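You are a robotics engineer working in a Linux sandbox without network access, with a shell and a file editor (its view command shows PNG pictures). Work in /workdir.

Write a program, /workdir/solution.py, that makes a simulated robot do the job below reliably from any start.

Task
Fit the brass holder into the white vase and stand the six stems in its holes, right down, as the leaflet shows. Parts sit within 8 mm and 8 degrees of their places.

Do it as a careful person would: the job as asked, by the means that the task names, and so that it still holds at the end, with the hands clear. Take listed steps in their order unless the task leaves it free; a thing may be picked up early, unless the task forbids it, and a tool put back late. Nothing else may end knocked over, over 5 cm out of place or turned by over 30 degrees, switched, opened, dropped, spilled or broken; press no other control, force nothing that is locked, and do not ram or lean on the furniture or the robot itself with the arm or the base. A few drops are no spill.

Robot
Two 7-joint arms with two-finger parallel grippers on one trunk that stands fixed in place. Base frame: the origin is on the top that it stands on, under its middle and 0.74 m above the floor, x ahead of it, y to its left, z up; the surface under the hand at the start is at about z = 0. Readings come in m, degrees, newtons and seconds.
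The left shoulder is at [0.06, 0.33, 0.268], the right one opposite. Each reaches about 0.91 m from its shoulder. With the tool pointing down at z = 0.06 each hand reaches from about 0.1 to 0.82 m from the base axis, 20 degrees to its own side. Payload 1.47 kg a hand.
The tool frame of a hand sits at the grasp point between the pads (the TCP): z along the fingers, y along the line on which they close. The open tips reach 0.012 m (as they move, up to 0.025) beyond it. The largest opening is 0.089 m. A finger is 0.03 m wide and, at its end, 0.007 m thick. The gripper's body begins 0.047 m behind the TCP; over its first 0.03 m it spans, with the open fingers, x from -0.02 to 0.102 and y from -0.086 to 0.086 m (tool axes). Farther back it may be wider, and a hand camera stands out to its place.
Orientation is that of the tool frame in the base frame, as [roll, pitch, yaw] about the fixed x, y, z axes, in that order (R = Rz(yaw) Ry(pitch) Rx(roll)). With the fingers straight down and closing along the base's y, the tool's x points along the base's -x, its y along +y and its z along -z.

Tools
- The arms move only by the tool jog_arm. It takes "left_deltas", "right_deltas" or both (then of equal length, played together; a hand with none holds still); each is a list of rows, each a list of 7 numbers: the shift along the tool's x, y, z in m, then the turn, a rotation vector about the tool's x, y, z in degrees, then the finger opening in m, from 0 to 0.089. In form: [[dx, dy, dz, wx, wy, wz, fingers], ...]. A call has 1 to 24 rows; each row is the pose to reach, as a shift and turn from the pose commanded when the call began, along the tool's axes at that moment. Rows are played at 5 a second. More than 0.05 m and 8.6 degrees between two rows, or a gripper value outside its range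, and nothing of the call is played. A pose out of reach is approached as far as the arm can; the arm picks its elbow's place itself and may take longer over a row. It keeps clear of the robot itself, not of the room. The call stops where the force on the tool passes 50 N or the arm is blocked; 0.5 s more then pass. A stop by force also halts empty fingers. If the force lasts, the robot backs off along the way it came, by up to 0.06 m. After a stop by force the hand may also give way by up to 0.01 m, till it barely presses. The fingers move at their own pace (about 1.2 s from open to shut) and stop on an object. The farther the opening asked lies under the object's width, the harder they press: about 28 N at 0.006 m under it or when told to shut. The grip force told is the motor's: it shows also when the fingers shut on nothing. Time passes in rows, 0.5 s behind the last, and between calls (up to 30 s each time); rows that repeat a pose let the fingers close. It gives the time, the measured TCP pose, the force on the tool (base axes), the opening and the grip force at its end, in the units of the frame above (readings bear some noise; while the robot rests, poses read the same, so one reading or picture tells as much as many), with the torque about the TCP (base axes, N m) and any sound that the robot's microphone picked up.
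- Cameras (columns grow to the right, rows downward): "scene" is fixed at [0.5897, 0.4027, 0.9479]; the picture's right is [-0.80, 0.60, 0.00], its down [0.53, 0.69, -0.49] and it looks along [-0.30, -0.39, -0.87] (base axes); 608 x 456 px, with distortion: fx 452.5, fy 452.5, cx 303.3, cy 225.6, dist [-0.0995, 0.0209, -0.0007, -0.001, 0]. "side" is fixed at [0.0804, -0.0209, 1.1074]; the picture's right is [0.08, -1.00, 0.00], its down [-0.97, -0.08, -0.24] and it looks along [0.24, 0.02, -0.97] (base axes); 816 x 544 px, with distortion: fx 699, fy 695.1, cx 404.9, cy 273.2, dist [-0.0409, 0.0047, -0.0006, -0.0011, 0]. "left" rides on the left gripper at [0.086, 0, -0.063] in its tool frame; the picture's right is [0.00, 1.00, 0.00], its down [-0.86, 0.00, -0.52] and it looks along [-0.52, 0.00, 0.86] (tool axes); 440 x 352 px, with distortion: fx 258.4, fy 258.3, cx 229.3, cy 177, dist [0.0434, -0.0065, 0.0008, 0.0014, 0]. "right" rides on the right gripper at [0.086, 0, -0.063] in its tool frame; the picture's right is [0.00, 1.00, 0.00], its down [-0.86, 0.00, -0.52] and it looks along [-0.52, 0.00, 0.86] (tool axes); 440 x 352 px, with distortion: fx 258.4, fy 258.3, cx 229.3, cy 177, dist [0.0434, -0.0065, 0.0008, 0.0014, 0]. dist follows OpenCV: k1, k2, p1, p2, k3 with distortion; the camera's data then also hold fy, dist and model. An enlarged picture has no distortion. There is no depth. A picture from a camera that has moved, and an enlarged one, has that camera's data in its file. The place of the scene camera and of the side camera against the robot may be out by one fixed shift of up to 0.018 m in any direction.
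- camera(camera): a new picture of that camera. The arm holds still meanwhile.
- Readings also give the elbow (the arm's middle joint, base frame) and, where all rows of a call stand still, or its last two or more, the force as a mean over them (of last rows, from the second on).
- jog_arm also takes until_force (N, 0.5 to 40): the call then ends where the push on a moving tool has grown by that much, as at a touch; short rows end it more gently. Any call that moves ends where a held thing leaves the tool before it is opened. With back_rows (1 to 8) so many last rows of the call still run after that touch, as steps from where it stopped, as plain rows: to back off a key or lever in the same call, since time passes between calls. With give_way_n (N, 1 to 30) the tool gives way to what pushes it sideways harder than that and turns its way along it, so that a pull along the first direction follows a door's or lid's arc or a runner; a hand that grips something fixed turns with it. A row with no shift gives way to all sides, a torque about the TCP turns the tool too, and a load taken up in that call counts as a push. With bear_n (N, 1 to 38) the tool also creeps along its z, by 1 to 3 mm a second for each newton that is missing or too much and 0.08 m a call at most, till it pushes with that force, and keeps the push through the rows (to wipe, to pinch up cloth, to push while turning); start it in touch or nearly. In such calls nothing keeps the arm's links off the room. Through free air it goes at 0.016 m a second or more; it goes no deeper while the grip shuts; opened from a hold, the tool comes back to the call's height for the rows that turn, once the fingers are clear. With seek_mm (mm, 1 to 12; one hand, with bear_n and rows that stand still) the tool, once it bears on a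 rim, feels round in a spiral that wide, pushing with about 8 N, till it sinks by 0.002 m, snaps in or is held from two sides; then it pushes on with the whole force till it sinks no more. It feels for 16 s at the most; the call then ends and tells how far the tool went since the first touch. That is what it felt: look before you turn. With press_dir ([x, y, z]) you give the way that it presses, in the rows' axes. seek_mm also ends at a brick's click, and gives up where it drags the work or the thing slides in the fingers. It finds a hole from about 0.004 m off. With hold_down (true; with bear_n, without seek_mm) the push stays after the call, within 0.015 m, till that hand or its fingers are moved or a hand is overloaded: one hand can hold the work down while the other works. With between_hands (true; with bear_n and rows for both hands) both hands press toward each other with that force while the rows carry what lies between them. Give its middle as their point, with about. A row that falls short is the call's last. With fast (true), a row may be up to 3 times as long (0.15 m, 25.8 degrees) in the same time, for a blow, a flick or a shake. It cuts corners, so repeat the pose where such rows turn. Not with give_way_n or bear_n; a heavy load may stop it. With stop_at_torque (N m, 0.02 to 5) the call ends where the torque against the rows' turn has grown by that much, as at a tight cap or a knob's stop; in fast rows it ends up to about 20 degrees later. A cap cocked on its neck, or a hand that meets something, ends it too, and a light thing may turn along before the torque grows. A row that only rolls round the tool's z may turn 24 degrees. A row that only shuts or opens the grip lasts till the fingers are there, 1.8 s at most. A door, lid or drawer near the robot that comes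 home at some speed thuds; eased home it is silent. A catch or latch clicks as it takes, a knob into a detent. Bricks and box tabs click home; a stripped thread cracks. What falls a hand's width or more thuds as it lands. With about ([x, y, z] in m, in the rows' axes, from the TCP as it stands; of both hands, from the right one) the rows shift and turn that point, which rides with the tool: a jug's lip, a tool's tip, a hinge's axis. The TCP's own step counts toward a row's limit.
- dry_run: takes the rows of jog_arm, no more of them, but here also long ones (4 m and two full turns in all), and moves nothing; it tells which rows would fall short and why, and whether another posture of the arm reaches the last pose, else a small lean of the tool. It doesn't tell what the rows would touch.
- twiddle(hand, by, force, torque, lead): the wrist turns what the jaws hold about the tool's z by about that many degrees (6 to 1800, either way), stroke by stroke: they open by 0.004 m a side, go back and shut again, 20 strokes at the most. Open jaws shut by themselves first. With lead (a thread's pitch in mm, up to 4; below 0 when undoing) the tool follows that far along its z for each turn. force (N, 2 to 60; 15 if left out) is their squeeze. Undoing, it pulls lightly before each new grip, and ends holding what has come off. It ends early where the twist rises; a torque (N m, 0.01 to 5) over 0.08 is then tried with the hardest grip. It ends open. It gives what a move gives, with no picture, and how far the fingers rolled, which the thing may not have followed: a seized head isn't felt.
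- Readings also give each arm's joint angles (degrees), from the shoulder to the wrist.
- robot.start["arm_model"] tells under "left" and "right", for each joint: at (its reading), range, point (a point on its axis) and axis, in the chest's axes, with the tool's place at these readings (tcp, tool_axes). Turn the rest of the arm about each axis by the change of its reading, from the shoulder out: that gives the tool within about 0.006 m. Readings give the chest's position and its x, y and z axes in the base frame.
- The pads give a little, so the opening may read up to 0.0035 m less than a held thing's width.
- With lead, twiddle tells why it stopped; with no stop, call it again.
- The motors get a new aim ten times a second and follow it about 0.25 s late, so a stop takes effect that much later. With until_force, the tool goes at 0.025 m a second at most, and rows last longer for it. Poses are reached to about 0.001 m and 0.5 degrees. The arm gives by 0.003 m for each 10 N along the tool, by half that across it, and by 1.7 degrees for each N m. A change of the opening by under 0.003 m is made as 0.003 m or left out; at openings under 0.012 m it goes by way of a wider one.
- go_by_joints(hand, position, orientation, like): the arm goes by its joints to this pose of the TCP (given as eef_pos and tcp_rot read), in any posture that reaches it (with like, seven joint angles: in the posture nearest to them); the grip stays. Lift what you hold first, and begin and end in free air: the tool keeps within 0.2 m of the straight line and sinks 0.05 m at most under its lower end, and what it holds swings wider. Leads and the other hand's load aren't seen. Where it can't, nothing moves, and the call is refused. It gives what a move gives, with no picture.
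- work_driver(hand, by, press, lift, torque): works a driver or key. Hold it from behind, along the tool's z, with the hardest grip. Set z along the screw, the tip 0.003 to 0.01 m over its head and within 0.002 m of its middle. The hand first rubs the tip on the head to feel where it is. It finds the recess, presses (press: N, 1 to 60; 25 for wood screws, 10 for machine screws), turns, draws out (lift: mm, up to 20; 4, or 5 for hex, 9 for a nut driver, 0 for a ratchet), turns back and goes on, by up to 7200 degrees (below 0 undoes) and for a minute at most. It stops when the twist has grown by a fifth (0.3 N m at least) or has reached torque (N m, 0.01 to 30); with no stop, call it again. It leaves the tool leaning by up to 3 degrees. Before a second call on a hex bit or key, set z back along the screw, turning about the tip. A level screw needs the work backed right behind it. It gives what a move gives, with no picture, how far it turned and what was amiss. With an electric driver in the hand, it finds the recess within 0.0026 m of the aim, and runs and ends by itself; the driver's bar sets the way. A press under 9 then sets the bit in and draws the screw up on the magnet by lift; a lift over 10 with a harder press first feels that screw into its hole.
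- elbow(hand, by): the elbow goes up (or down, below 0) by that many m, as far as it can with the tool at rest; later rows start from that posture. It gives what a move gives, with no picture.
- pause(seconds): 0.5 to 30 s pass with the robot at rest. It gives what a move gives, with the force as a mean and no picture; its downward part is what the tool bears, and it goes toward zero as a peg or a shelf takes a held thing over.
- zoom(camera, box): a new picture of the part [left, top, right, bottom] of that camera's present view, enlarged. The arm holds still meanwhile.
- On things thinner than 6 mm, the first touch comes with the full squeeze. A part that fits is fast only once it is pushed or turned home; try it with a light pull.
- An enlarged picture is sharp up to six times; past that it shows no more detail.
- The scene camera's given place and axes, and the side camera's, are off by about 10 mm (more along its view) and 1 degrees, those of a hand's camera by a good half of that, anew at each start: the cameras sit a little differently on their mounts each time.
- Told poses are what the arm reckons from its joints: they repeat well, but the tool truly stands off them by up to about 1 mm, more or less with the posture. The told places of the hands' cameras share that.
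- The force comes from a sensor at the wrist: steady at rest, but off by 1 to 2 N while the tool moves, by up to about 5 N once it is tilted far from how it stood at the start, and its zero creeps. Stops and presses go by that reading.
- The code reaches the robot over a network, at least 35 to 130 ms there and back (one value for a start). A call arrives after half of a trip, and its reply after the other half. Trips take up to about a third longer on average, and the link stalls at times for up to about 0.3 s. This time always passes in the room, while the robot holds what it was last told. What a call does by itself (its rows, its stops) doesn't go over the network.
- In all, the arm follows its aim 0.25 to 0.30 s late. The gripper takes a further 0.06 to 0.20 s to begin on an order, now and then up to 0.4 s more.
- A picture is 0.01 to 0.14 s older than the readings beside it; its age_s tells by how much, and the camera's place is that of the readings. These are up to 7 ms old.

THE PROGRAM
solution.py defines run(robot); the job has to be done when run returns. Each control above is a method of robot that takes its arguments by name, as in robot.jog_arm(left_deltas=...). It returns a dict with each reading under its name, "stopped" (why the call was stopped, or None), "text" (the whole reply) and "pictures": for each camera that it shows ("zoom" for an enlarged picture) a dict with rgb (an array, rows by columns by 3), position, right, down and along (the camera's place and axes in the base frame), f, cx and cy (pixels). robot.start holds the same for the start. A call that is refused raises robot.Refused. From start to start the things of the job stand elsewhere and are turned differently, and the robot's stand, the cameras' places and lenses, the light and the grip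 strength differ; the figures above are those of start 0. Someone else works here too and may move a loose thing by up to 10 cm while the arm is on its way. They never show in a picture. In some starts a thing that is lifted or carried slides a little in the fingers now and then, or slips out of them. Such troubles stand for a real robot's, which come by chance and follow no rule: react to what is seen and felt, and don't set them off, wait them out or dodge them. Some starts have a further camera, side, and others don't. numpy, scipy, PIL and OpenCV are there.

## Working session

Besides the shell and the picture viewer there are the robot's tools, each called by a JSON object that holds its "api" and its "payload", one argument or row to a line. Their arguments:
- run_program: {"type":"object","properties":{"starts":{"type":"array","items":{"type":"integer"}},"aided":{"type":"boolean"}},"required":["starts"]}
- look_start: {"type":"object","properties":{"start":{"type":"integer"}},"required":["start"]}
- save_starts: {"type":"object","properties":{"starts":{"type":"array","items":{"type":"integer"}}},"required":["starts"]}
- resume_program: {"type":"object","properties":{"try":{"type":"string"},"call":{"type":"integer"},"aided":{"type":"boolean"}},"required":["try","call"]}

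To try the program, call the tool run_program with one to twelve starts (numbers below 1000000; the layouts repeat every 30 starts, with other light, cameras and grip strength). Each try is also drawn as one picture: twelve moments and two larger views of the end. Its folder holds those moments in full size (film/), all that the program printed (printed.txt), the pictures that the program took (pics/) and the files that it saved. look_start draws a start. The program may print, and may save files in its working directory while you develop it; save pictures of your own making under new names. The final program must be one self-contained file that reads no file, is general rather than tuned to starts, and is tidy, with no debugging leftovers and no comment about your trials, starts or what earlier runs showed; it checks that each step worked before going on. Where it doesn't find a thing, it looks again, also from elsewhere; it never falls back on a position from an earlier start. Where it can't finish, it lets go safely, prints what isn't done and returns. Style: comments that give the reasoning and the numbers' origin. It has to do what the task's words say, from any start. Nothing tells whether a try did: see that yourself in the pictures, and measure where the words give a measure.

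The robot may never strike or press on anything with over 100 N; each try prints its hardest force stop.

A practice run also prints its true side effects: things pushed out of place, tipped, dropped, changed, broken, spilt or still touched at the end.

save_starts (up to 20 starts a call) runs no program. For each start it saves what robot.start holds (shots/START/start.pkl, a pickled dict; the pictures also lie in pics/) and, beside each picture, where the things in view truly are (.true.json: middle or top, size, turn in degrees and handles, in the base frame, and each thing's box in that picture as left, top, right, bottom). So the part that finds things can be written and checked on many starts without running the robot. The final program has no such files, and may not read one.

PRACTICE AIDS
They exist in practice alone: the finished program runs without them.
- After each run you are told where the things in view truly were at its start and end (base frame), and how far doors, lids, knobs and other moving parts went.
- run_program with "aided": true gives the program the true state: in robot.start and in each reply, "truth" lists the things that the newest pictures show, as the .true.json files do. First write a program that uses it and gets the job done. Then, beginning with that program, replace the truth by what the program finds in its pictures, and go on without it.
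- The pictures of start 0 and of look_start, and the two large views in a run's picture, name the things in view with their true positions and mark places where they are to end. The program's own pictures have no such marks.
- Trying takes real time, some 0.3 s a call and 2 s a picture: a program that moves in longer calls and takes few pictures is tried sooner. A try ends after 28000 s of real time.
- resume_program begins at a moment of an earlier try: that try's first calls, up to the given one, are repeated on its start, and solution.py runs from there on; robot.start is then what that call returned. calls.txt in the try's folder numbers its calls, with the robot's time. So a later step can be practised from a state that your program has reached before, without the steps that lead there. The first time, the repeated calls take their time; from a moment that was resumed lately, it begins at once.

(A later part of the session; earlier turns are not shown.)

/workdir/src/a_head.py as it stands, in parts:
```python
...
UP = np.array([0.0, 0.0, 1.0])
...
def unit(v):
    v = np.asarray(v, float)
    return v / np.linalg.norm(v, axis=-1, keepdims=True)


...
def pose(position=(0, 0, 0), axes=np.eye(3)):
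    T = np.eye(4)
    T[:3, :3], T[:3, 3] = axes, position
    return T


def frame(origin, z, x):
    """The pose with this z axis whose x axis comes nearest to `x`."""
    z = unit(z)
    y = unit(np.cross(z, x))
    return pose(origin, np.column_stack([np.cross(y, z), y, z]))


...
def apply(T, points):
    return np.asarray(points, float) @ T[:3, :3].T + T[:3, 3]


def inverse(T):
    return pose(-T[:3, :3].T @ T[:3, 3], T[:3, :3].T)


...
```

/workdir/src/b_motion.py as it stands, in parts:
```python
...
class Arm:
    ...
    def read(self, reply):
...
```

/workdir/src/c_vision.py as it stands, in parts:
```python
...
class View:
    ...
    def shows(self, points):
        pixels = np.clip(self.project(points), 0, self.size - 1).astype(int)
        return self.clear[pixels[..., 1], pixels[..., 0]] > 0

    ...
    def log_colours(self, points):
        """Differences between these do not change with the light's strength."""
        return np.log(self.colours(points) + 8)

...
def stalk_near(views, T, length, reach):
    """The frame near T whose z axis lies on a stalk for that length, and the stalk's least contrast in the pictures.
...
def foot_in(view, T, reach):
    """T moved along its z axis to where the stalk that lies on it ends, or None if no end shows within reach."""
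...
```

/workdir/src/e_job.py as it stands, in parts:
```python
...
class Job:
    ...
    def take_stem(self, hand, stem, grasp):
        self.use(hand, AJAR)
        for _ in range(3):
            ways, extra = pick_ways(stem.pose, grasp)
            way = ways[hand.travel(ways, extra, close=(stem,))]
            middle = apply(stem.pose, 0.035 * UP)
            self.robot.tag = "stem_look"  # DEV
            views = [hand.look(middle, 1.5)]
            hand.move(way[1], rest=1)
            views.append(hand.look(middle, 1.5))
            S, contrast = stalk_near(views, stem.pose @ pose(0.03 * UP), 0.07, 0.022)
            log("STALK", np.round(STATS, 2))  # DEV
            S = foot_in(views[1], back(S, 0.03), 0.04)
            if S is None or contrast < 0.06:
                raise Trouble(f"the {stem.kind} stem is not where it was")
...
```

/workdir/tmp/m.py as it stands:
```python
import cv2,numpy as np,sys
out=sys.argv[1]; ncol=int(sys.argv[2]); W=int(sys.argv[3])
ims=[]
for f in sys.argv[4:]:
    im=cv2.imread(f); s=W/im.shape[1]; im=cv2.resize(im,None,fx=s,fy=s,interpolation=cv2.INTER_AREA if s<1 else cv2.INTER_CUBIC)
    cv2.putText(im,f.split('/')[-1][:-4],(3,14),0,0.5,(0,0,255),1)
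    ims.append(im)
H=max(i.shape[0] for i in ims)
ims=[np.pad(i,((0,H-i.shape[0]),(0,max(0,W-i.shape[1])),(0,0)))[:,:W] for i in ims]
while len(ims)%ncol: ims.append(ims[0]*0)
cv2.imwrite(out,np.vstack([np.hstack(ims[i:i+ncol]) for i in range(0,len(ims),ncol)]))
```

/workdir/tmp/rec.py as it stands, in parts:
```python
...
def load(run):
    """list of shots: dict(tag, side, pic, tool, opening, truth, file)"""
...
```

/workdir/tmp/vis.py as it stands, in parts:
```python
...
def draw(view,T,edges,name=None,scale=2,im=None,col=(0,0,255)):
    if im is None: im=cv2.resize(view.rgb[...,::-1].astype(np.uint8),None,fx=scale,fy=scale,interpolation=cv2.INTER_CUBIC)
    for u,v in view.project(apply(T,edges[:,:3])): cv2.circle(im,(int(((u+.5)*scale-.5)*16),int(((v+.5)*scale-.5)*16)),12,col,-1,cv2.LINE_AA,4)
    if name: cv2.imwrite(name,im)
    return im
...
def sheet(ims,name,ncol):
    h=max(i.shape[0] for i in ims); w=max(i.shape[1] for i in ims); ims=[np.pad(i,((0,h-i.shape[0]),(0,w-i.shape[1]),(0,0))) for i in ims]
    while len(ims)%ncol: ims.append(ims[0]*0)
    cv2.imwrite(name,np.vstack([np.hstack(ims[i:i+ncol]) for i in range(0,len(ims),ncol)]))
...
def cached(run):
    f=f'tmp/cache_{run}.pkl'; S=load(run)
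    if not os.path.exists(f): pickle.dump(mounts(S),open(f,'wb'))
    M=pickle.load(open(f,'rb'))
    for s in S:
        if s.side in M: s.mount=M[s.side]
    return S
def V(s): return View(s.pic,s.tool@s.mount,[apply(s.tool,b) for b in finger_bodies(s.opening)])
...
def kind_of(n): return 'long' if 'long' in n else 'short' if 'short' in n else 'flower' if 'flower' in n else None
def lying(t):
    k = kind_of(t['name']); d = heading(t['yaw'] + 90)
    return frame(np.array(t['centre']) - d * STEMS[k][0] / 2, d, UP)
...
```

{"api": "run_program", "payload": {
  "starts": [114,116,117,118,119,120,121,122,123,124,125,126],
  "aided": true
}}

```text
start 114: the program ran to its end; ended at 276 s after 196 calls; force stops 0; side effects: none; picture: runs/018_start114/film.png
truly, at the start (base frame, m): white vase middle [0.432, -0.155, 0.043], turned -178.0 degrees; brass stem holder middle [0.384, -0.534, 0.032], turned 171.0 degrees; yellow drumstick flower middle [0.337, 0.295, 0.036], turned -96.0 degrees; long eucalyptus sprig middle [0.361, 0.227, 0.036], turned -96.0 degrees; short eucalyptus sprig middle [0.32, 0.151, 0.036], turned -96.0 degrees; yellow drumstick flower middle [0.314, 0.086, 0.036], turned -96.0 degrees; long eucalyptus sprig middle [0.34, -0.379, 0.036], turned -93.0 degrees; short eucalyptus sprig middle [0.303, -0.462, 0.036], turned -93.0 degrees; vase parts board middle [0.358, 0.192, 0.02], turned -96.0 degrees; vase leaflet middle [0.646, -0.145, 0.133], turned -91.0 degrees; vase fittings board middle [0.335, -0.478, 0.02], turned -93.0 degrees
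truly, at the end (base frame, m): white vase middle [0.432, -0.155, 0.043], turned -178.0 degrees; brass stem holder middle [0.432, -0.156, 0.076], turned -177.0 degrees; yellow drumstick flower middle [0.493, -0.152, 0.156], turned -178.0 degrees; long eucalyptus sprig middle [0.46, -0.157, 0.193], turned 148.0 degrees; short eucalyptus sprig middle [0.527, -0.15, 0.147], turned -158.0 degrees; yellow drumstick flower middle [0.371, -0.158, 0.156], turned -178.0 degrees; long eucalyptus sprig middle [0.404, -0.157, 0.193], turned -177.0 degrees; short eucalyptus sprig middle [0.336, -0.16, 0.147], turned 166.0 degrees; vase fittings board middle [0.335, -0.478, 0.02], turned -93.0 degrees
The holder is in the vase and the six stems stand in it.

start 116: the program ran to its end; ended at 256 s after 195 calls; force stops 0; side effects: none; picture: runs/018_start116/film.png
truly, at the start (base frame, m): white vase middle [0.332, -0.153, 0.043], turned -71.0 degrees; brass stem holder middle [0.374, -0.532, 0.032], turned -32.0 degrees; yellow drumstick flower middle [0.263, 0.308, 0.036], turned -75.0 degrees; long eucalyptus sprig middle [0.31, 0.253, 0.036], turned -75.0 degrees; short eucalyptus sprig middle [0.299, 0.168, 0.036], turned -75.0 degrees; yellow drumstick flower middle [0.316, 0.105, 0.036], turned -75.0 degrees; long eucalyptus sprig middle [0.362, -0.307, 0.036], turned -96.0 degrees; short eucalyptus sprig middle [0.322, -0.388, 0.036], turned -96.0 degrees; vase parts board middle [0.32, 0.219, 0.02], turned -75.0 degrees; vase leaflet middle [0.643, -0.077, 0.133], turned -88.0 degrees; vase fittings board middle [0.353, -0.406, 0.02], turned -96.0 degrees
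truly, at the end (base frame, m): white vase middle [0.332, -0.153, 0.043], turned -71.0 degrees; brass stem holder middle [0.333, -0.154, 0.076], turned 109.0 degrees; yellow drumstick flower middle [0.314, -0.095, 0.156], turned 97.0 degrees; long eucalyptus sprig middle [0.323, -0.128, 0.193], turned 123.0 degrees; short eucalyptus sprig middle [0.303, -0.062, 0.147], turned 111.0 degrees; yellow drumstick flower middle [0.351, -0.212, 0.156], turned 96.0 degrees; long eucalyptus sprig middle [0.339, -0.181, 0.193], turned 116.0 degrees; short eucalyptus sprig middle [0.363, -0.245, 0.147], turned 108.0 degrees; vase fittings board middle [0.353, -0.406, 0.02], turned -96.0 degrees
The holder is in the vase and the six stems stand in it.

start 117: the program ran to its end; ended at 286 s after 201 calls; force stops 0; side effects: none; picture: runs/018_start117/film.png
truly, at the start (base frame, m): white vase middle [0.424, -0.095, 0.043], turned -30.0 degrees; brass stem holder middle [0.386, -0.479, 0.031], turned -63.0 degrees; yellow drumstick flower middle [0.327, 0.364, 0.036], turned -99.0 degrees; long eucalyptus sprig middle [0.348, 0.295, 0.036], turned -99.0 degrees; short eucalyptus sprig middle [0.303, 0.221, 0.036], turned -99.0 degrees; yellow drumstick flower middle [0.293, 0.157, 0.036], turned -99.0 degrees; long eucalyptus sprig middle [0.38, -0.237, 0.036], turned -90.0 degrees; short eucalyptus sprig middle [0.348, -0.322, 0.036], turned -90.0 degrees; vase parts board middle [0.343, 0.26, 0.02], turned -99.0 degrees; vase leaflet middle [0.643, -0.06, 0.133], turned -90.0 degrees; vase fittings board middle [0.381, -0.337, 0.02], turned -90.0 degrees
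truly, at the end (base frame, m): white vase middle [0.422, -0.095, 0.043], turned -30.0 degrees; brass stem holder middle [0.423, -0.095, 0.076], turned -30.0 degrees; yellow drumstick flower middle [0.37, -0.065, 0.156], turned 153.0 degrees; long eucalyptus sprig middle [0.397, -0.084, 0.193], turned 149.0 degrees; short eucalyptus sprig middle [0.339, -0.048, 0.147], turned 139.0 degrees; yellow drumstick flower middle [0.476, -0.126, 0.156], turned 8.0 degrees; long eucalyptus sprig middle [0.447, -0.109, 0.193], turned 29.0 degrees; short eucalyptus sprig middle [0.506, -0.144, 0.147], turned -30.0 degrees; vase fittings board middle [0.381, -0.337, 0.02], turned -90.0 degrees
The holder is in the vase and the six stems stand in it.

start 118: the program ran to its end; ended at 317 s after 234 calls; force stops 0; side effects: none; picture: runs/018_start118/film.png
truly, at the start (base frame, m): white vase middle [0.326, -0.107, 0.043], turned 156.0 degrees; brass stem holder middle [0.306, -0.469, 0.032], turned -43.0 degrees; yellow drumstick flower middle [0.258, 0.328, 0.036], turned -73.0 degrees; long eucalyptus sprig middle [0.308, 0.275, 0.036], turned -73.0 degrees; short eucalyptus sprig middle [0.301, 0.189, 0.036], turned -73.0 degrees; yellow drumstick flower middle [0.321, 0.127, 0.036], turned -73.0 degrees; long eucalyptus sprig middle [0.321, -0.26, 0.036], turned -80.0 degrees; short eucalyptus sprig middle [0.304, -0.349, 0.036], turned -80.0 degrees; vase parts board middle [0.319, 0.242, 0.02], turned -73.0 degrees; vase leaflet middle [0.63, -0.035, 0.133], turned -91.0 degrees; vase fittings board middle [0.339, -0.358, 0.02], turned -80.0 degrees
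truly, at the end (base frame, m): white vase middle [0.325, -0.107, 0.043], turned 156.0 degrees; brass stem holder middle [0.325, -0.107, 0.076], turned -24.0 degrees; yellow drumstick flower middle [0.381, -0.132, 0.156], turned 148.0 degrees; long eucalyptus sprig middle [0.3, -0.096, 0.193], turned -157.0 degrees; short eucalyptus sprig middle [0.237, -0.068, 0.147], turned 136.0 degrees; yellow drumstick flower middle [0.269, -0.082, 0.156], turned 153.0 degrees; long eucalyptus sprig middle [0.351, -0.117, 0.193], turned 173.0 degrees; short eucalyptus sprig middle [0.412, -0.146, 0.147], turned -41.0 degrees; vase fittings board middle [0.339, -0.359, 0.02], turned -80.0 degrees
Trouble: the flower stem's foot is not where it should be in the hand.
The holder is in the vase and the six stems stand in it.

start 119: the program ran to its end; ended at 319 s after 232 calls; force stops 0; side effects: none; picture: runs/018_start119/film.png
truly, at the start (base frame, m): white vase middle [0.426, -0.17, 0.043], turned -148.0 degrees; brass stem holder middle [0.387, -0.472, 0.032], turned 168.0 degrees; yellow drumstick flower middle [0.242, 0.29, 0.036], turned -69.0 degrees; long eucalyptus sprig middle [0.296, 0.241, 0.036], turned -69.0 degrees; short eucalyptus sprig middle [0.295, 0.154, 0.036], turned -69.0 degrees; yellow drumstick flower middle [0.318, 0.094, 0.036], turned -69.0 degrees; long eucalyptus sprig middle [0.315, -0.303, 0.036], turned -91.0 degrees; short eucalyptus sprig middle [0.281, -0.387, 0.036], turned -91.0 degrees; vase parts board middle [0.309, 0.208, 0.02], turned -69.0 degrees; vase leaflet middle [0.631, -0.164, 0.133], turned -90.0 degrees; vase fittings board middle [0.314, -0.403, 0.02], turned -91.0 degrees
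truly, at the end (base frame, m): white vase middle [0.426, -0.171, 0.043], turned -148.0 degrees; brass stem holder middle [0.426, -0.172, 0.076], turned -148.0 degrees; yellow drumstick flower middle [0.478, -0.139, 0.156], turned 178.0 degrees; long eucalyptus sprig middle [0.402, -0.185, 0.193], turned -119.0 degrees; short eucalyptus sprig middle [0.345, -0.223, 0.147], turned -150.0 degrees; yellow drumstick flower middle [0.374, -0.205, 0.156], turned -135.0 degrees; long eucalyptus sprig middle [0.452, -0.16, 0.193], turned 20.0 degrees; short eucalyptus sprig middle [0.507, -0.121, 0.147], turned 179.0 degrees; vase fittings board middle [0.314, -0.403, 0.02], turned -91.0 degrees
Trouble: the short stem's foot is not where it should be in the hand.
The holder is in the vase and the six stems stand in it.

start 120: the program ran to its end; ended at 247 s after 201 calls; force stops 0; side effects: none; picture: runs/018_start120/film.png
truly, at the start (base frame, m): white vase middle [0.432, -0.086, 0.043], turned 66.0 degrees; brass stem holder middle [0.311, -0.479, 0.032], turned 71.0 degrees; yellow drumstick flower middle [0.274, 0.37, 0.036], turned -84.0 degrees; long eucalyptus sprig middle [0.313, 0.309, 0.036], turned -84.0 degrees; short eucalyptus sprig middle [0.289, 0.226, 0.036], turned -84.0 degrees; yellow drumstick flower middle [0.297, 0.161, 0.036], turned -84.0 degrees; long eucalyptus sprig middle [0.354, -0.263, 0.036], turned -90.0 degrees; short eucalyptus sprig middle [0.322, -0.349, 0.036], turned -90.0 degrees; vase parts board middle [0.317, 0.274, 0.02], turned -84.0 degrees; vase leaflet middle [0.636, 0.03, 0.133], turned -85.0 degrees
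truly, at the end (base frame, m): white vase middle [0.432, -0.085, 0.043], turned 66.0 degrees; brass stem holder middle [0.431, -0.084, 0.076], turned 66.0 degrees; yellow drumstick flower middle [0.406, -0.14, 0.156], turned -111.0 degrees; long eucalyptus sprig middle [0.42, -0.109, 0.193], turned -121.0 degrees; short eucalyptus sprig middle [0.471, 0.003, 0.147], turned -111.0 degrees; yellow drumstick flower middle [0.456, -0.028, 0.156], turned -102.0 degrees; long eucalyptus sprig middle [0.442, -0.059, 0.193], turned 52.0 degrees; short eucalyptus sprig middle [0.392, -0.172, 0.147], turned 68.0 degrees; vase fittings board middle [0.355, -0.363, 0.02], turned -90.0 degrees
The holder is in the vase and the six stems stand in it.

start 121: the program ran to its end; ended at 251 s after 192 calls; force stops 0; side effects: none; picture: runs/018_start121/film.png
truly, at the start (base frame, m): white vase middle [0.436, -0.191, 0.043], turned -1.0 degrees; brass stem holder middle [0.333, -0.547, 0.032], turned 30.0 degrees; yellow drumstick flower middle [0.283, 0.337, 0.036], turned -77.0 degrees; long eucalyptus sprig middle [0.329, 0.28, 0.036], turned -77.0 degrees; short eucalyptus sprig middle [0.315, 0.195, 0.036], turned -77.0 degrees; yellow drumstick flower middle [0.33, 0.132, 0.036], turned -77.0 degrees; long eucalyptus sprig middle [0.358, -0.319, 0.036], turned -97.0 degrees; short eucalyptus sprig middle [0.315, -0.399, 0.036], turned -97.0 degrees; vase leaflet middle [0.644, -0.128, 0.133], turned -90.0 degrees; vase fittings board middle [0.346, -0.418, 0.02], turned -97.0 degrees; vase parts board middle [0.337, 0.246, 0.02], turned -77.0 degrees
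truly, at the end (base frame, m): white vase middle [0.438, -0.19, 0.043], turned -1.0 degrees; brass stem holder middle [0.437, -0.19, 0.076], turned -1.0 degrees; yellow drumstick flower middle [0.376, -0.187, 0.156], turned -113.0 degrees; long eucalyptus sprig middle [0.465, -0.19, 0.193], turned 162.0 degrees; short eucalyptus sprig middle [0.341, -0.189, 0.147], turned -145.0 degrees; yellow drumstick flower middle [0.499, -0.192, 0.156], turned 166.0 degrees; long eucalyptus sprig middle [0.41, -0.19, 0.193], turned 28.0 degrees; short eucalyptus sprig middle [0.533, -0.192, 0.147], turned -1.0 degrees; vase fittings board middle [0.346, -0.418, 0.02], turned -97.0 degrees
The holder is in the vase and the six stems stand in it.

start 122: the program ran to its end; ended at 270 s after 199 calls; force stops 0; side effects: none; picture: runs/018_start122/film.png
truly, at the start (base frame, m): white vase middle [0.425, -0.174, 0.043], turned 172.0 degrees; brass stem holder middle [0.305, -0.555, 0.031], turned 130.0 degrees; yellow drumstick flower middle [0.288, 0.278, 0.036], turned -80.0 degrees; long eucalyptus sprig middle [0.331, 0.22, 0.036], turned -80.0 degrees; short eucalyptus sprig middle [0.313, 0.135, 0.036], turned -80.0 degrees; yellow drumstick flower middle [0.325, 0.071, 0.036], turned -80.0 degrees; long eucalyptus sprig middle [0.347, -0.314, 0.036], turned -91.0 degrees; short eucalyptus sprig middle [0.313, -0.398, 0.036], turned -91.0 degrees; vase parts board middle [0.337, 0.185, 0.02], turned -80.0 degrees; vase leaflet middle [0.645, -0.139, 0.133], turned -90.0 degrees; vase fittings board middle [0.345, -0.414, 0.02], turned -91.0 degrees
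truly, at the end (base frame, m): white vase middle [0.424, -0.174, 0.043], turned 172.0 degrees; brass stem holder middle [0.424, -0.174, 0.076], turned 172.0 degrees; yellow drumstick flower middle [0.485, -0.183, 0.156], turned -176.0 degrees; long eucalyptus sprig middle [0.451, -0.178, 0.193], turned 174.0 degrees; short eucalyptus sprig middle [0.329, -0.16, 0.147], turned -132.0 degrees; yellow drumstick flower middle [0.363, -0.166, 0.156], turned -178.0 degrees; long eucalyptus sprig middle [0.397, -0.168, 0.193], turned 162.0 degrees; short eucalyptus sprig middle [0.519, -0.187, 0.147], turned -26.0 degrees; vase fittings board middle [0.345, -0.414, 0.02], turned -91.0 degrees
The holder is in the vase and the six stems stand in it.

start 123: the program ran to its end; ended at 361 s after 259 calls; force stops 0; side effects: none; picture: runs/018_start123/film.png
truly, at the start (base frame, m): white vase middle [0.375, -0.073, 0.043], turned -41.0 degrees; brass stem holder middle [0.346, -0.469, 0.032], turned 151.0 degrees; yellow drumstick flower middle [0.281, 0.344, 0.036], turned -85.0 degrees; long eucalyptus sprig middle [0.319, 0.282, 0.036], turned -85.0 degrees; short eucalyptus sprig middle [0.293, 0.199, 0.036], turned -85.0 degrees; yellow drumstick flower middle [0.299, 0.134, 0.036], turned -85.0 degrees; long eucalyptus sprig middle [0.345, -0.292, 0.036], turned -100.0 degrees; short eucalyptus sprig middle [0.298, -0.37, 0.036], turned -100.0 degrees; vase leaflet middle [0.634, -0.105, 0.133], turned -94.0 degrees; vase parts board middle [0.322, 0.247, 0.02], turned -85.0 degrees; vase fittings board middle [0.328, -0.391, 0.02], turned -100.0 degrees
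truly, at the end (base frame, m): white vase middle [0.377, -0.073, 0.043], turned -41.0 degrees; brass stem holder middle [0.376, -0.073, 0.076], turned -41.0 degrees; yellow drumstick flower middle [0.421, -0.115, 0.156], turned 127.0 degrees; long eucalyptus sprig middle [0.352, -0.058, 0.193], turned 134.0 degrees; short eucalyptus sprig middle [0.304, -0.009, 0.147], turned 124.0 degrees; yellow drumstick flower middle [0.332, -0.03, 0.156], turned 127.0 degrees; long eucalyptus sprig middle [0.4, -0.087, 0.193], turned -8.0 degrees; short eucalyptus sprig middle [0.449, -0.135, 0.147], turned -43.0 degrees; vase fittings board middle [0.328, -0.391, 0.02], turned -100.0 degrees
Trouble: what the right hand held has slipped out.
Trouble: the holder is not between the fingers.
The holder is in the vase and the six stems stand in it.

start 124: the program ran to its end; ended at 305 s after 223 calls; force stops 0; side effects: none; picture: runs/018_start124/film.png
truly, at the start (base frame, m): white vase middle [0.349, -0.07, 0.043], turned 128.0 degrees; brass stem holder middle [0.322, -0.521, 0.032], turned 13.0 degrees; yellow drumstick flower middle [0.296, 0.328, 0.036], turned -87.0 degrees; long eucalyptus sprig middle [0.331, 0.265, 0.036], turned -87.0 degrees; short eucalyptus sprig middle [0.303, 0.184, 0.036], turned -87.0 degrees; yellow drumstick flower middle [0.307, 0.119, 0.036], turned -87.0 degrees; long eucalyptus sprig middle [0.319, -0.336, 0.036], turned -77.0 degrees; short eucalyptus sprig middle [0.307, -0.427, 0.036], turned -77.0 degrees; vase leaflet middle [0.631, -0.061, 0.133], turned -90.0 degrees; vase parts board middle [0.333, 0.23, 0.02], turned -87.0 degrees
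truly, at the end (base frame, m): white vase middle [0.348, -0.07, 0.043], turned 128.0 degrees; brass stem holder middle [0.348, -0.07, 0.076], turned 128.0 degrees; yellow drumstick flower middle [0.386, -0.118, 0.156], turned 125.0 degrees; long eucalyptus sprig middle [0.365, -0.092, 0.193], turned 125.0 degrees; short eucalyptus sprig middle [0.29, 0.006, 0.147], turned 109.0 degrees; yellow drumstick flower middle [0.31, -0.022, 0.156], turned 112.0 degrees; long eucalyptus sprig middle [0.331, -0.049, 0.193], turned -80.0 degrees; short eucalyptus sprig middle [0.408, -0.145, 0.147], turned -33.0 degrees; vase fittings board middle [0.343, -0.434, 0.02], turned -77.0 degrees
Trouble: the holder is not between the fingers.
The holder is in the vase and the six stems stand in it.

start 125: the program ran to its end; ended at 267 s after 204 calls; force stops 0; side effects: none; picture: runs/018_start125/film.png
truly, at the start (base frame, m): white vase middle [0.326, -0.085, 0.043], turned 165.0 degrees; brass stem holder middle [0.317, -0.489, 0.032], turned -22.0 degrees; yellow drumstick flower middle [0.288, 0.353, 0.036], turned -88.0 degrees; long eucalyptus sprig middle [0.322, 0.289, 0.036], turned -88.0 degrees; short eucalyptus sprig middle [0.292, 0.208, 0.036], turned -88.0 degrees; yellow drumstick flower middle [0.294, 0.143, 0.036], turned -88.0 degrees; long eucalyptus sprig middle [0.34, -0.28, 0.036], turned -87.0 degrees; short eucalyptus sprig middle [0.312, -0.366, 0.036], turned -87.0 degrees; vase leaflet middle [0.596, 0.008, 0.133], turned -90.0 degrees; vase fittings board middle [0.346, -0.38, 0.02], turned -87.0 degrees; vase parts board middle [0.324, 0.254, 0.02], turned -88.0 degrees
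truly, at the end (base frame, m): white vase middle [0.325, -0.086, 0.043], turned 165.0 degrees; brass stem holder middle [0.325, -0.085, 0.076], turned -15.0 degrees; yellow drumstick flower middle [0.266, -0.07, 0.156], turned 173.0 degrees; long eucalyptus sprig middle [0.351, -0.097, 0.193], turned 156.0 degrees; short eucalyptus sprig middle [0.418, -0.109, 0.147], turned 177.0 degrees; yellow drumstick flower middle [0.384, -0.101, 0.156], turned 130.0 degrees; long eucalyptus sprig middle [0.298, -0.078, 0.193], turned 167.0 degrees; short eucalyptus sprig middle [0.232, -0.061, 0.147], turned 154.0 degrees; vase fittings board middle [0.346, -0.38, 0.02], turned -87.0 degrees
The holder is in the vase and the six stems stand in it.

start 126: the program ran to its end; ended at 242 s after 190 calls; force stops 0; side effects: none; picture: runs/018_start126/film.png
truly, at the start (base frame, m): white vase middle [0.356, -0.166, 0.043], turned -28.0 degrees; brass stem holder middle [0.302, -0.532, 0.032], turned 154.0 degrees; yellow drumstick flower middle [0.347, 0.343, 0.036], turned -92.0 degrees; long eucalyptus sprig middle [0.377, 0.277, 0.036], turned -92.0 degrees; short eucalyptus sprig middle [0.342, 0.198, 0.036], turned -92.0 degrees; yellow drumstick flower middle [0.34, 0.133, 0.036], turned -92.0 degrees; long eucalyptus sprig middle [0.331, -0.326, 0.036], turned -84.0 degrees; short eucalyptus sprig middle [0.308, -0.414, 0.036], turned -84.0 degrees; vase leaflet middle [0.631, -0.168, 0.133], turned -93.0 degrees; vase parts board middle [0.376, 0.242, 0.02], turned -92.0 degrees; vase fittings board middle [0.342, -0.425, 0.02], turned -84.0 degrees
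truly, at the end (base frame, m): white vase middle [0.356, -0.167, 0.043], turned -28.0 degrees; brass stem holder middle [0.355, -0.166, 0.076], turned 152.0 degrees; yellow drumstick flower middle [0.302, -0.136, 0.156], turned 161.0 degrees; long eucalyptus sprig middle [0.33, -0.156, 0.193], turned 159.0 degrees; short eucalyptus sprig middle [0.27, -0.122, 0.147], turned -180.0 degrees; yellow drumstick flower middle [0.409, -0.195, 0.156], turned 151.0 degrees; long eucalyptus sprig middle [0.379, -0.18, 0.193], turned -12.0 degrees; short eucalyptus sprig middle [0.44, -0.211, 0.147], turned -45.0 degrees; vase fittings board middle [0.342, -0.425, 0.02], turned -84.0 degrees
The holder is in the vase and the six stems stand in it.
```

```bash
cd /workdir; python tmp/sum.py '018_*' | cut -c1-330; for r in 118 119; do grep -B4 "TROUBLE" runs/018_start$r/log.txt | cut -c1-130; done; grep -h "^LAST" runs/018_start12[34]/log.txt; python - <<'E'
exec(open('tmp/vis.py').read())
fs=[]
for r in('118','119'):
    S=load('018_start'+r)
    for a,b in zip(S,S[1:]):
        if a.tag=='stem_held' and b.tag=='survey': fs.append(a.file)
for r in('123','124'):
    fs+=[s.file for s in load('018_start'+r) if s.tag=='holder_last'][-2:-1]
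os.system('python tmp/m.py tmp/o.png 4 400 '+' '.join(fs))
E
```

```text
018_start114 surveys 1 | 
018_start116 surveys 1 | HELD 0.97 [-0.2 -0.  -5.  -0.4  0.4 -0.1] ; DEPTH 4 [-0.3 -0.4 38. ]
018_start117 surveys 1 | REFUSED
018_start118 surveys 2 | TROUBLE the flower stem's foot is not where it should be in the hand
018_start119 surveys 2 | TROUBLE the short stem's foot is not where it should be in the hand
018_start120 surveys 1 | REFUSED
018_start121 surveys 1 | 
018_start122 surveys 1 | HELD 1.0 [ 0.1  0.  -6.1  0.3  0.1 -0. ] ; DEPTH 1 [ 0.  -1.  -4.3]
018_start123 surveys 4 | TROUBLE what the right hand held has slipped out ; TROUBLE the holder is not between the fingers ; HELD 0.96 [-0.3  0.  -6.8 -0.5 -0.  -0. ] ; REFUSED ; DEPTH 1 [-2.3 -1.3 34.1] ; DEPTH 1 [2.8 0.7 3.7]
018_start124 surveys 2 | TROUBLE the holder is not between the fingers ; HELD 1.0 [ 0.7  0.  -4.3  0.3  0.2 -0. ] ; DEPTH 0 [-0.6 -0.4 40.7]
018_start125 surveys 1 | REFUSED
018_start126 surveys 1 | REFUSED
HFIT 15 min [ 0.86 -3.9  -2.4  -4.1  -5.1  -2.   -0.4 ] max [0.98 2.8  0.9  2.1  1.8  2.7  0.3 ] sd [0.03 2.05 0.8  1.53 1.86 1.38 0.19]
LAST 15 min [ 0.32 -1.   -8.6  -4.9  -0.6  -1.4  -0.1 ] max [1.  0.3 4.9 0.8 0.5 0.1 0.6] sd [0.23 0.34 2.57 1.31 0.31 0.36 0.17]
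VFIT 12 min [ 0.84 -1.   -2.1  -0.9  -0.1  -0.3  -0.2 ] max [1.  2.5 2.2 0.2 0.1 0.2 0.1] sd [0.05 1.3  1.22 0.35 0.06 0.14 0.08]
SEAT 12 min [ 0.8  0.6 -0.6 -0.6 -0.  -0.1] max [2.  2.1 6.3 0.2 0.4 0.1] sd [0.38 0.42 2.64 0.18 0.12 0.08]
INSPECT 26 min [ 0.93 -1.   -2.7  -2.2  -0.3  -0.3  -0.4 ] max [ 1.   1.7  1.2 -0.1  0.3  0.3  0.3] sd [0.02 0.71 0.89 0.48 0.16 0.14 0.18]
STANDS- 76 min [0.] max [0.01] sd [0.]
STALK 76 min [0.17] max [0.27] sd [0.03]
STEM 76 min [  0.18  -3.2   -2.6  -34.7   32.8   -1.03] max [ 0.27  2.4   2.7  35.5  38.4   0.58] sd [0.03 0.94 1.11 7.06 0.95 0.31]
INHAND 149 min [ 0.04  0.   -0.5   0.   -0.8   0.    0.  ] max [0.56 0.   0.6  0.   0.8  0.   0.  ] sd [0.13 0.   0.18 0.   0.24 0.   0.  ]
FOOT 149 min [-0.02  0.7 ] max [0.03 0.97] sd [0.   0.05]
HOLE 147 min [ 0.82 -2.3  -2.2  -1.8  -0.2  -0.2  -1.  ] max [1.  1.6 2.9 2.3 0.3 0.3 0.5] sd [0.04 0.57 0.75 0.56 0.09 0.08 0.19]
DEPTH 70 min [-1.4 -1.3 -2.3] max [0.6 1.  1.2] sd [0.44 0.43 0.76]
STANDS+ 152 min [0.15] max [0.63] sd [0.09]
left jog t 176.2 [0.2176 0.3152 0.0452] err [-0.1 -0.1  0.1] f [-0.6, 0.2, 1.0] m [0.08, -0.26, 0.11] op 0.0044 None
left jog t 177.6 [0.2179 0.3156 0.1358] err [0.2 0.3 0.7] f [-0.5, 0.2, 0.3] m [0.06, -0.2, 0.09] op 0.0044 None
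INHAND [0.04] [-0.   0.4  0.   0.6  0.   0. ]
FOOT [0.0263 0.6956]
TROUBLE the flower stem's foot is not where it should be in the hand
right jog t 223.4 [ 0.2735 -0.3868  0.0449] err [-0.4  0.3 -0.1] f [-1.1, -0.7, -0.6] m [0.07, -0.04, -0.11] op 0.0043 None
right jog t 224.8 [ 0.2737 -0.3873  0.1353] err [-0.2 -0.2  0.3] f [-1.0, -1.0, -0.9] m [0.11, -0.04, -0.07] op 0.0043 None
INHAND [0.12] [ 0.  0. -0.  0.  0.  0.]
FOOT [-0.017   0.8187]
TROUBLE the short stem's foot is not where it should be in the hand
LAST 0.98 [-0.4  0.2  0.  -0.5  0.1  0.1]
LAST 0.32 [ 0.3 -8.6  0.4  0.2  0.1  0.1]
LAST 0.96 [-0.5  0.5  0.1  0.4  0.   0. ]
LAST 0.32 [-1.   4.9 -4.9 -0.4 -1.4  0.6]
LAST 1.0 [ 0.2 -0.5  0.1 -0.2  0.   0. ]
```

View /workdir/tmp/o.png

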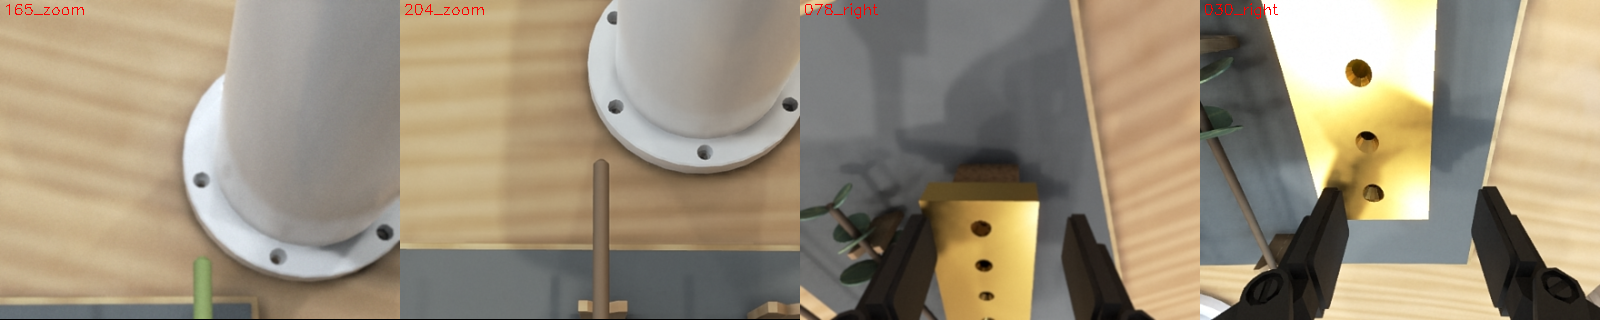

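```bash
cd /workdir && grep -H "^STEM" runs/018_*/log.txt | awk -F'[][]' '{split($4,a," "); if (a[3]>5||a[3]<-5) print substr($0,1,130)}'; cat > tmp/t24.py <<'E'
exec(open('tmp/vis.py').read())
ims=[]
for run in sorted(os.path.basename(r) for g in sys.argv[1:] for r in glob.glob('runs/'+g)):
    S=cached(run); L=[s for s in S if s.tag=='stem_look']
    for a,b in zip(L[::2],L[1::2]):
        c=[lying(t) for t in b.truth if kind_of(t['name']) and t['centre'][2]<0.04 and t.get('tilt',90)>88]
        if not c: continue
        T=min(c,key=lambda T:np.linalg.norm(apply(T,0.1*UP)[:2]-(a.tool[:2,3]+b.tool[:2,3])/2))
        vs=[V(a),V(b)]
        F,q=stalk_near(vs,T@pose(0.03*UP),0.07,0.022); F=F@pose(-0.03*UP); e=[]
        for v in vs:
            G=foot_in(v,F,0.04); e.append(99 if G is None else apply(inverse(T),G[:3,3])[2]*1000)
        if max(map(abs,e))>3.5:
            print(run[4:],b.file[-12:],np.round(e,1)); k=int(abs(e[1])>3.5); ims.append(cv2.putText(draw(vs[k],F,np.outer([-0.04,0,0.04],UP),scale=1),run[-3:]+b.file[-13:-9],(5,15),0,0.5,(0,0,255)))
sheet(ims[:12],'tmp/o.png',4)
E
export OMP_NUM_THREADS=1; python tmp/t24.py '018_*' '015_*'
```

```text
runs/018_start116/log.txt:STEM short [0.2] [ 0.7 -0.1 -6.4  0.2 -0.4  0. ] z 0.0367 pitch -0.37 [ 0.221  -0.3781  0.0367] [ 0.9949
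runs/018_start118/log.txt:STEM flower [0.23] [  0.6   0.2 -33.8   0.   -0.7  -0. ] z 0.0366 pitch -0.69 [0.1255 0.2865 0.0366] [ 0
runs/018_start118/log.txt:STEM flower [0.24] [ 0.6 -0.1 35.5 -0.1  0.1 -0. ] z 0.0368 pitch -0.58 [0.1594 0.2972 0.0368] [ 0.9554 
runs/018_start118/log.txt:STEM flower [0.22] [ -0.3   0.1 -34.7   0.1   0.    0. ] z 0.0368 pitch -0.58 [0.1262 0.2869 0.0368] [ 0
start101 317_zoom.png [-1.  -3.7]
start101 437_zoom.png [-2.7  3.5]
start107 325_zoom.png [99 99]
start108 088_zoom.png [-3.7 -4.5]
start118 150_zoom.png [  0.5 -34.2]
start118 159_zoom.png [  0.5 -34.4]
start120 095_zoom.png [10.8 13. ]
start120 128_zoom.png [13.  15.3]
start120 155_zoom.png [13.8 11. ]
start120 182_zoom.png [10.8 13. ]
```

View /workdir/tmp/o.png

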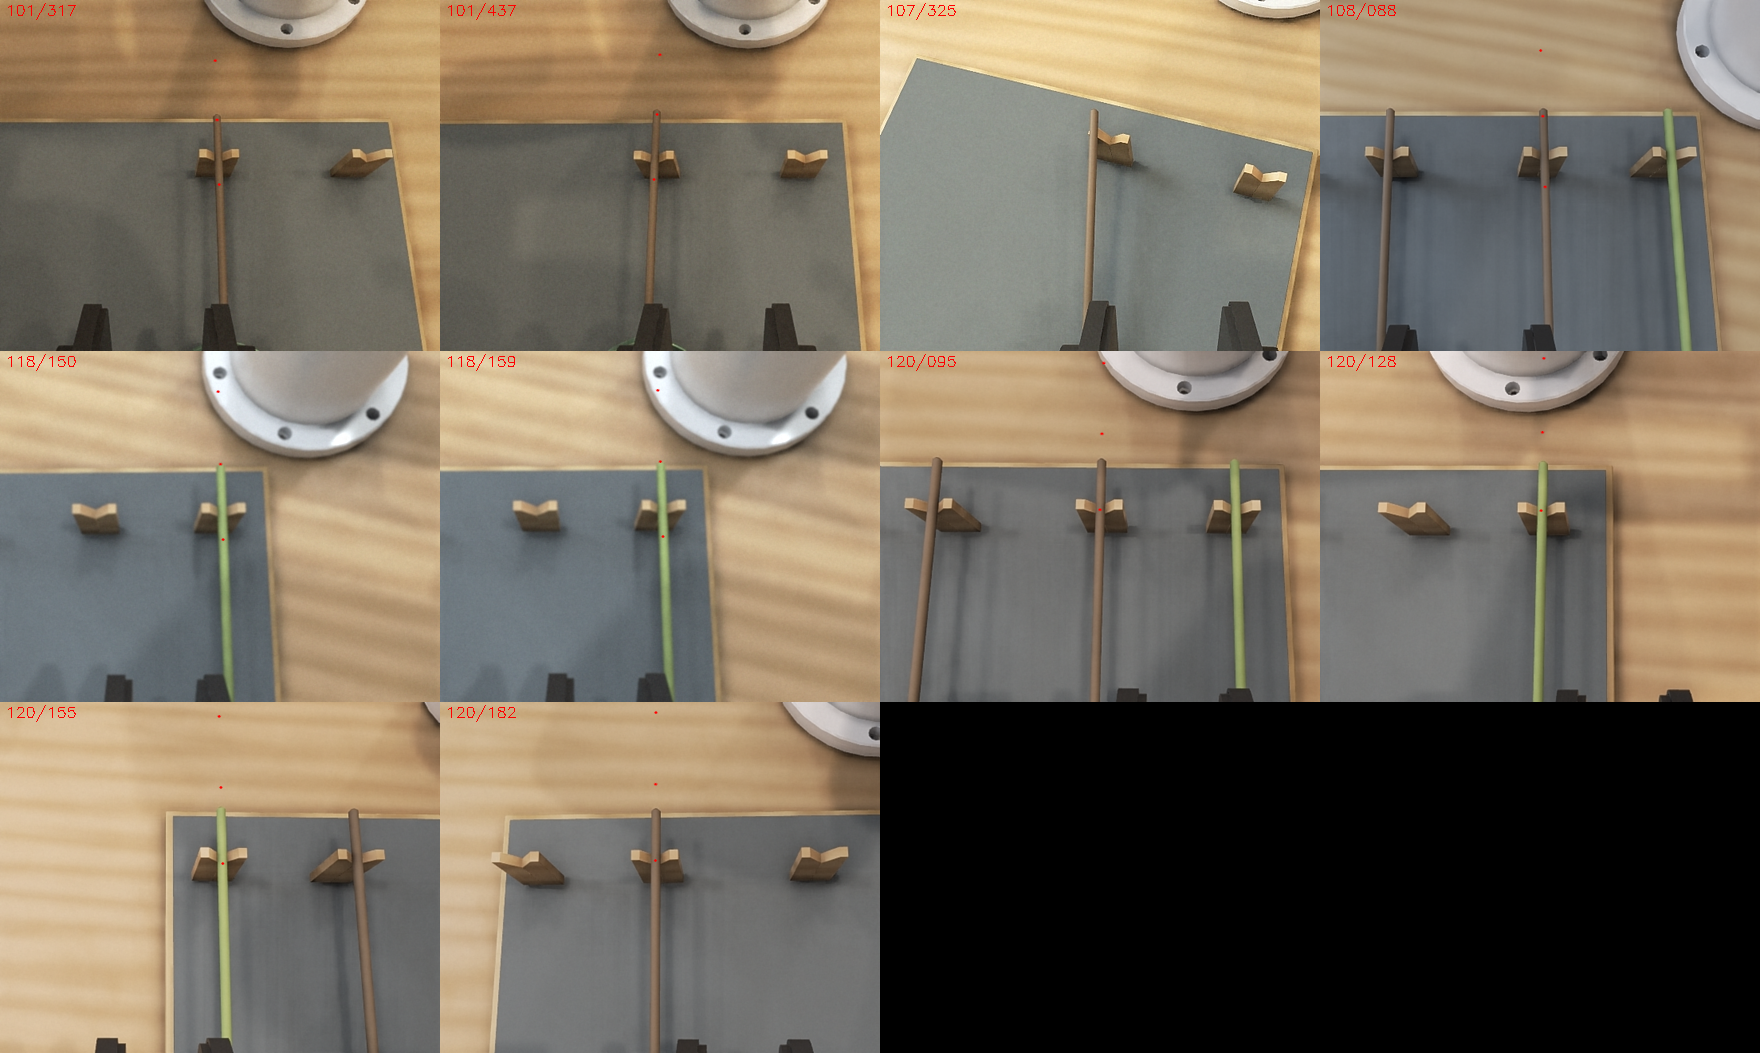

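```bash
cd /workdir && export OMP_NUM_THREADS=1; grep -h "^MOUNT" runs/018_start120/log.txt; grep -h "^MOUNT" runs/01[5-8]*/log.txt | awk '{printf "%.2f\n",$3}' | sort -n | head -5 | tr '\n' ' '; cat > tmp/t25.py <<'E'
exec(open('tmp/vis.py').read())
def back(tool, by): return tool @ pose((0, 0, -by))
def stem_grasp(lean):
    c, s = np.cos(np.radians(lean)), np.sin(np.radians(lean))
    return back(frame(0.088 * UP, (-c, 0, -s), (s, 0, -c)), 0.012)
D=[]
for run in sorted(os.path.basename(r) for g in sys.argv[1:] for r in glob.glob('runs/'+g)):
    if run.endswith('120'): continue
    S=cached(run); L=[s for s in S if s.tag=='stem_look']
    def prof(v,T,reach):
        along = np.arange(-reach - 0.003, reach + 0.03, 0.00025); line = apply(T, np.outer(along, UP))
        across = 0.004 * unit(np.cross(T[:3, 2], T[:3, 3] - v.eye))
        return np.array([v.log_colours(line + side * across) for side in (-1,-0.25,0,0.25, 1)]), v.shows(line)
    for a,b in zip(L[::2],L[1::2]):
        c=[lying(t) for t in b.truth if kind_of(t['name']) and t['centre'][2]<0.04 and t.get('tilt',90)>88]
        if not c: continue
        T=min(c,key=lambda T:np.linalg.norm(apply(T,0.1*UP)[:2]-(a.tool[:2,3]+b.tool[:2,3])/2))
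        if np.linalg.norm(apply(T,0.13*UP)[:2]-(a.tool[:2,3]+b.tool[:2,3])/2)>0.03: continue
        vs=[V(a),V(b)]
        F,q=stalk_near(vs,T@pose(0.03*UP),0.07,0.022); F=F@pose(-0.03*UP)
        D.append(('pick',b.file,0.04,[prof(v,F,0.04) for v in vs]))
    for s in S:
        if s.tag in('stem_held','hole_pre') and run[-3:] not in('101','107'):
            v=V(s); F,c=stalk_near([v],s.tool@inverse(stem_grasp(40))@pose(0.012*UP),0.03,0.004)
            D.append((s.tag,s.file,0.014,[prof(v,back(F,0.012),0.014)]))
pickle.dump(D,open('tmp/feet.pkl','wb')); print(len(D))
E
python tmp/t25.py '01[5-8]_*'; cat > tmp/t26.py <<'E'
import pickle,numpy as np
np.set_printoptions(suppress=True,precision=2,linewidth=200)
D=pickle.load(open('tmp/feet.pkl','rb'))
def old(P,reach,along):
    (l,_,m,_,r),sh=P[-1]
    apart=np.linalg.norm([m-l,m-r],axis=2).min(0); odd=np.linalg.norm(m-np.median(m[along>reach],0),axis=1)
    return apart/(apart+0.5*odd+0.03)*sh
def mk(t,w,c,both=True):
    def f(P,reach,along):
        o=[]
        for C,sh in (P if both else P[-1:]):
            C=C-t*C.mean(-1,keepdims=True); l,_,m,_,r=C
            apart=np.sqrt(np.maximum(((m-l)*(m-r)).sum(1),0)); odd=np.linalg.norm(m-np.median(m[along>reach],0),axis=1)
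            o.append(apart/(apart+w*odd+c)*sh)
        return np.mean(o,0)
    return f
def ev(f):
    out=[]
    for tag,file,reach,P in D:
        along=np.arange(-reach-0.003,reach+0.03,0.00025); s=f(P,reach,along); k=np.cumsum(s[::-1]-0.5)[::-1].argmax()
        out.append((along[k]*1000,s[k+8:].mean(),s[:max(k-8,1)].mean()))
    return np.array(out)
tags=np.array([d[0] for d in D]); O=ev(old)
for name,f in [('old',old)]+[((t,w,c,b),mk(t,w,c,b)) for t,w,c,b in((0,.5,.03,False),(0,.5,.03,True),(0,1,.03,True),(.5,1,.03,True),(.8,1,.02,True),(.5,.7,.03,True))]:
    R=ev(f); p=tags=='pick'
    print(name,'pick sd %.2f mean %.2f range %.1f %.1f in>%.2f out<%.2f'%(R[p,0].std(),R[p,0].mean(),R[p,0].min(),R[p,0].max(),R[p,1].min(),R[p,2].max()),'| hand in>%.2f out<%.2f'%(R[~p,1].min(),R[~p,2].max()),'mean diff %.2f'%np.median((R-O)[~p,0]),[(D[i][1][9:].replace('/pics',''),O[i,0].round(1),R[i,0].round(1)) for i in np.flatnonzero(~p&(abs(R-O)[:,0]>1.2))][:4])
E
python tmp/t26.py
```

```text
MOUNT left 0.4915254237288136 [ 6.1  6.7  1.8 -0.3  0.7  1.8]
MOUNT right 1.0 [ 1.9  0.1 -9.1 -0.2  0.3 -0. ]
MOUNT left 1.0 [  5.6   5.6 -15.1   0.2  -0.2   0.2]
0.49 0.98 0.99 0.99 0.99 467
old pick sd 4.10 mean -0.91 range -34.5 24.0 in>0.78 out<0.39 | hand in>0.70 out<0.71 mean diff 0.00 []
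(0, 0.5, 0.03, False) pick sd 3.71 mean -0.12 range -4.7 27.8 in>0.75 out<0.24 | hand in>nan out<0.81 mean diff 0.00 [('start110/180_zoom.png', np.float64(1.0), np.float64(7.0)), ('start102/158_zoom.png', np.float64(0.0), np.float64(2.3)), ('start102/212_zoom.png', np.float64(10.0), np.float64(12.5)), ('start104/070_zoom.png', np.float64(-2.5), np.float64(-0.5))]
(0, 0.5, 0.03, True) pick sd 2.70 mean -0.55 range -4.0 32.5 in>0.76 out<0.21 | hand in>nan out<0.81 mean diff 0.00 [('start110/180_zoom.png', np.float64(1.0), np.float64(7.0)), ('start102/158_zoom.png', np.float64(0.0), np.float64(2.3)), ('start102/212_zoom.png', np.float64(10.0), np.float64(12.5)), ('start104/070_zoom.png', np.float64(-2.5), np.float64(-0.5))]
(0, 1, 0.03, True) pick sd 5.40 mean 0.79 range -3.7 32.5 in>0.72 out<0.22 | hand in>nan out<0.50 mean diff 0.00 [('start104/195_zoom.png', np.float64(-1.0), np.float64(11.3)), ('start110/180_zoom.png', np.float64(1.0), np.float64(7.5)), ('start102/158_zoom.png', np.float64(0.0), np.float64(2.3)), ('start102/212_zoom.png', np.float64(10.0), np.float64(12.8))]
(0.5, 1, 0.03, True) pick sd 2.78 mean -0.21 range -3.7 33.0 in>0.74 out<0.13 | hand in>0.65 out<0.47 mean diff 0.00 [('start104/195_zoom.png', np.float64(-1.0), np.float64(11.0)), ('start110/180_zoom.png', np.float64(1.0), np.float64(4.8)), ('start102/212_zoom.png', np.float64(10.0), np.float64(12.5)), ('start104/070_zoom.png', np.float64(-2.5), np.float64(5.3))]
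(0.8, 1, 0.02, True) pick sd 2.99 mean -0.17 range -3.5 37.8 in>0.78 out<0.11 | hand in>0.63 out<0.33 mean diff 0.25 [('start103/159_zoom.png', np.float64(0.5), np.float64(4.8)), ('start102/212_zoom.png', np.float64(10.0), np.float64(12.0)), ('start104/070_zoom.png', np.float64(-2.5), np.float64(4.0)), ('start104/168_zoom.png', np.float64(-10.0), np.float64(-7.7))]
(0.5, 0.7, 0.03, True) pick sd 2.70 mean -0.47 range -3.7 33.0 in>0.75 out<0.15 | hand in>0.67 out<0.53 mean diff 0.00 [('start110/180_zoom.png', np.float64(1.0), np.float64(4.5)), ('start102/212_zoom.png', np.float64(10.0), np.float64(12.3)), ('start104/070_zoom.png', np.float64(-2.5), np.float64(-0.5)), ('start104/217_zoom.png', np.float64(1.3), np.float64(8.5))]/workdir/tmp/t26.py:21: RuntimeWarning: Mean of empty slice.
  out.append((along[k]*1000,s[k+8:].mean(),s[:max(k-8,1)].mean()))
numpy/_core/_methods.py:144: RuntimeWarning: invalid value encountered in divide
  ret = ret.dtype.type(ret / rcount)
```

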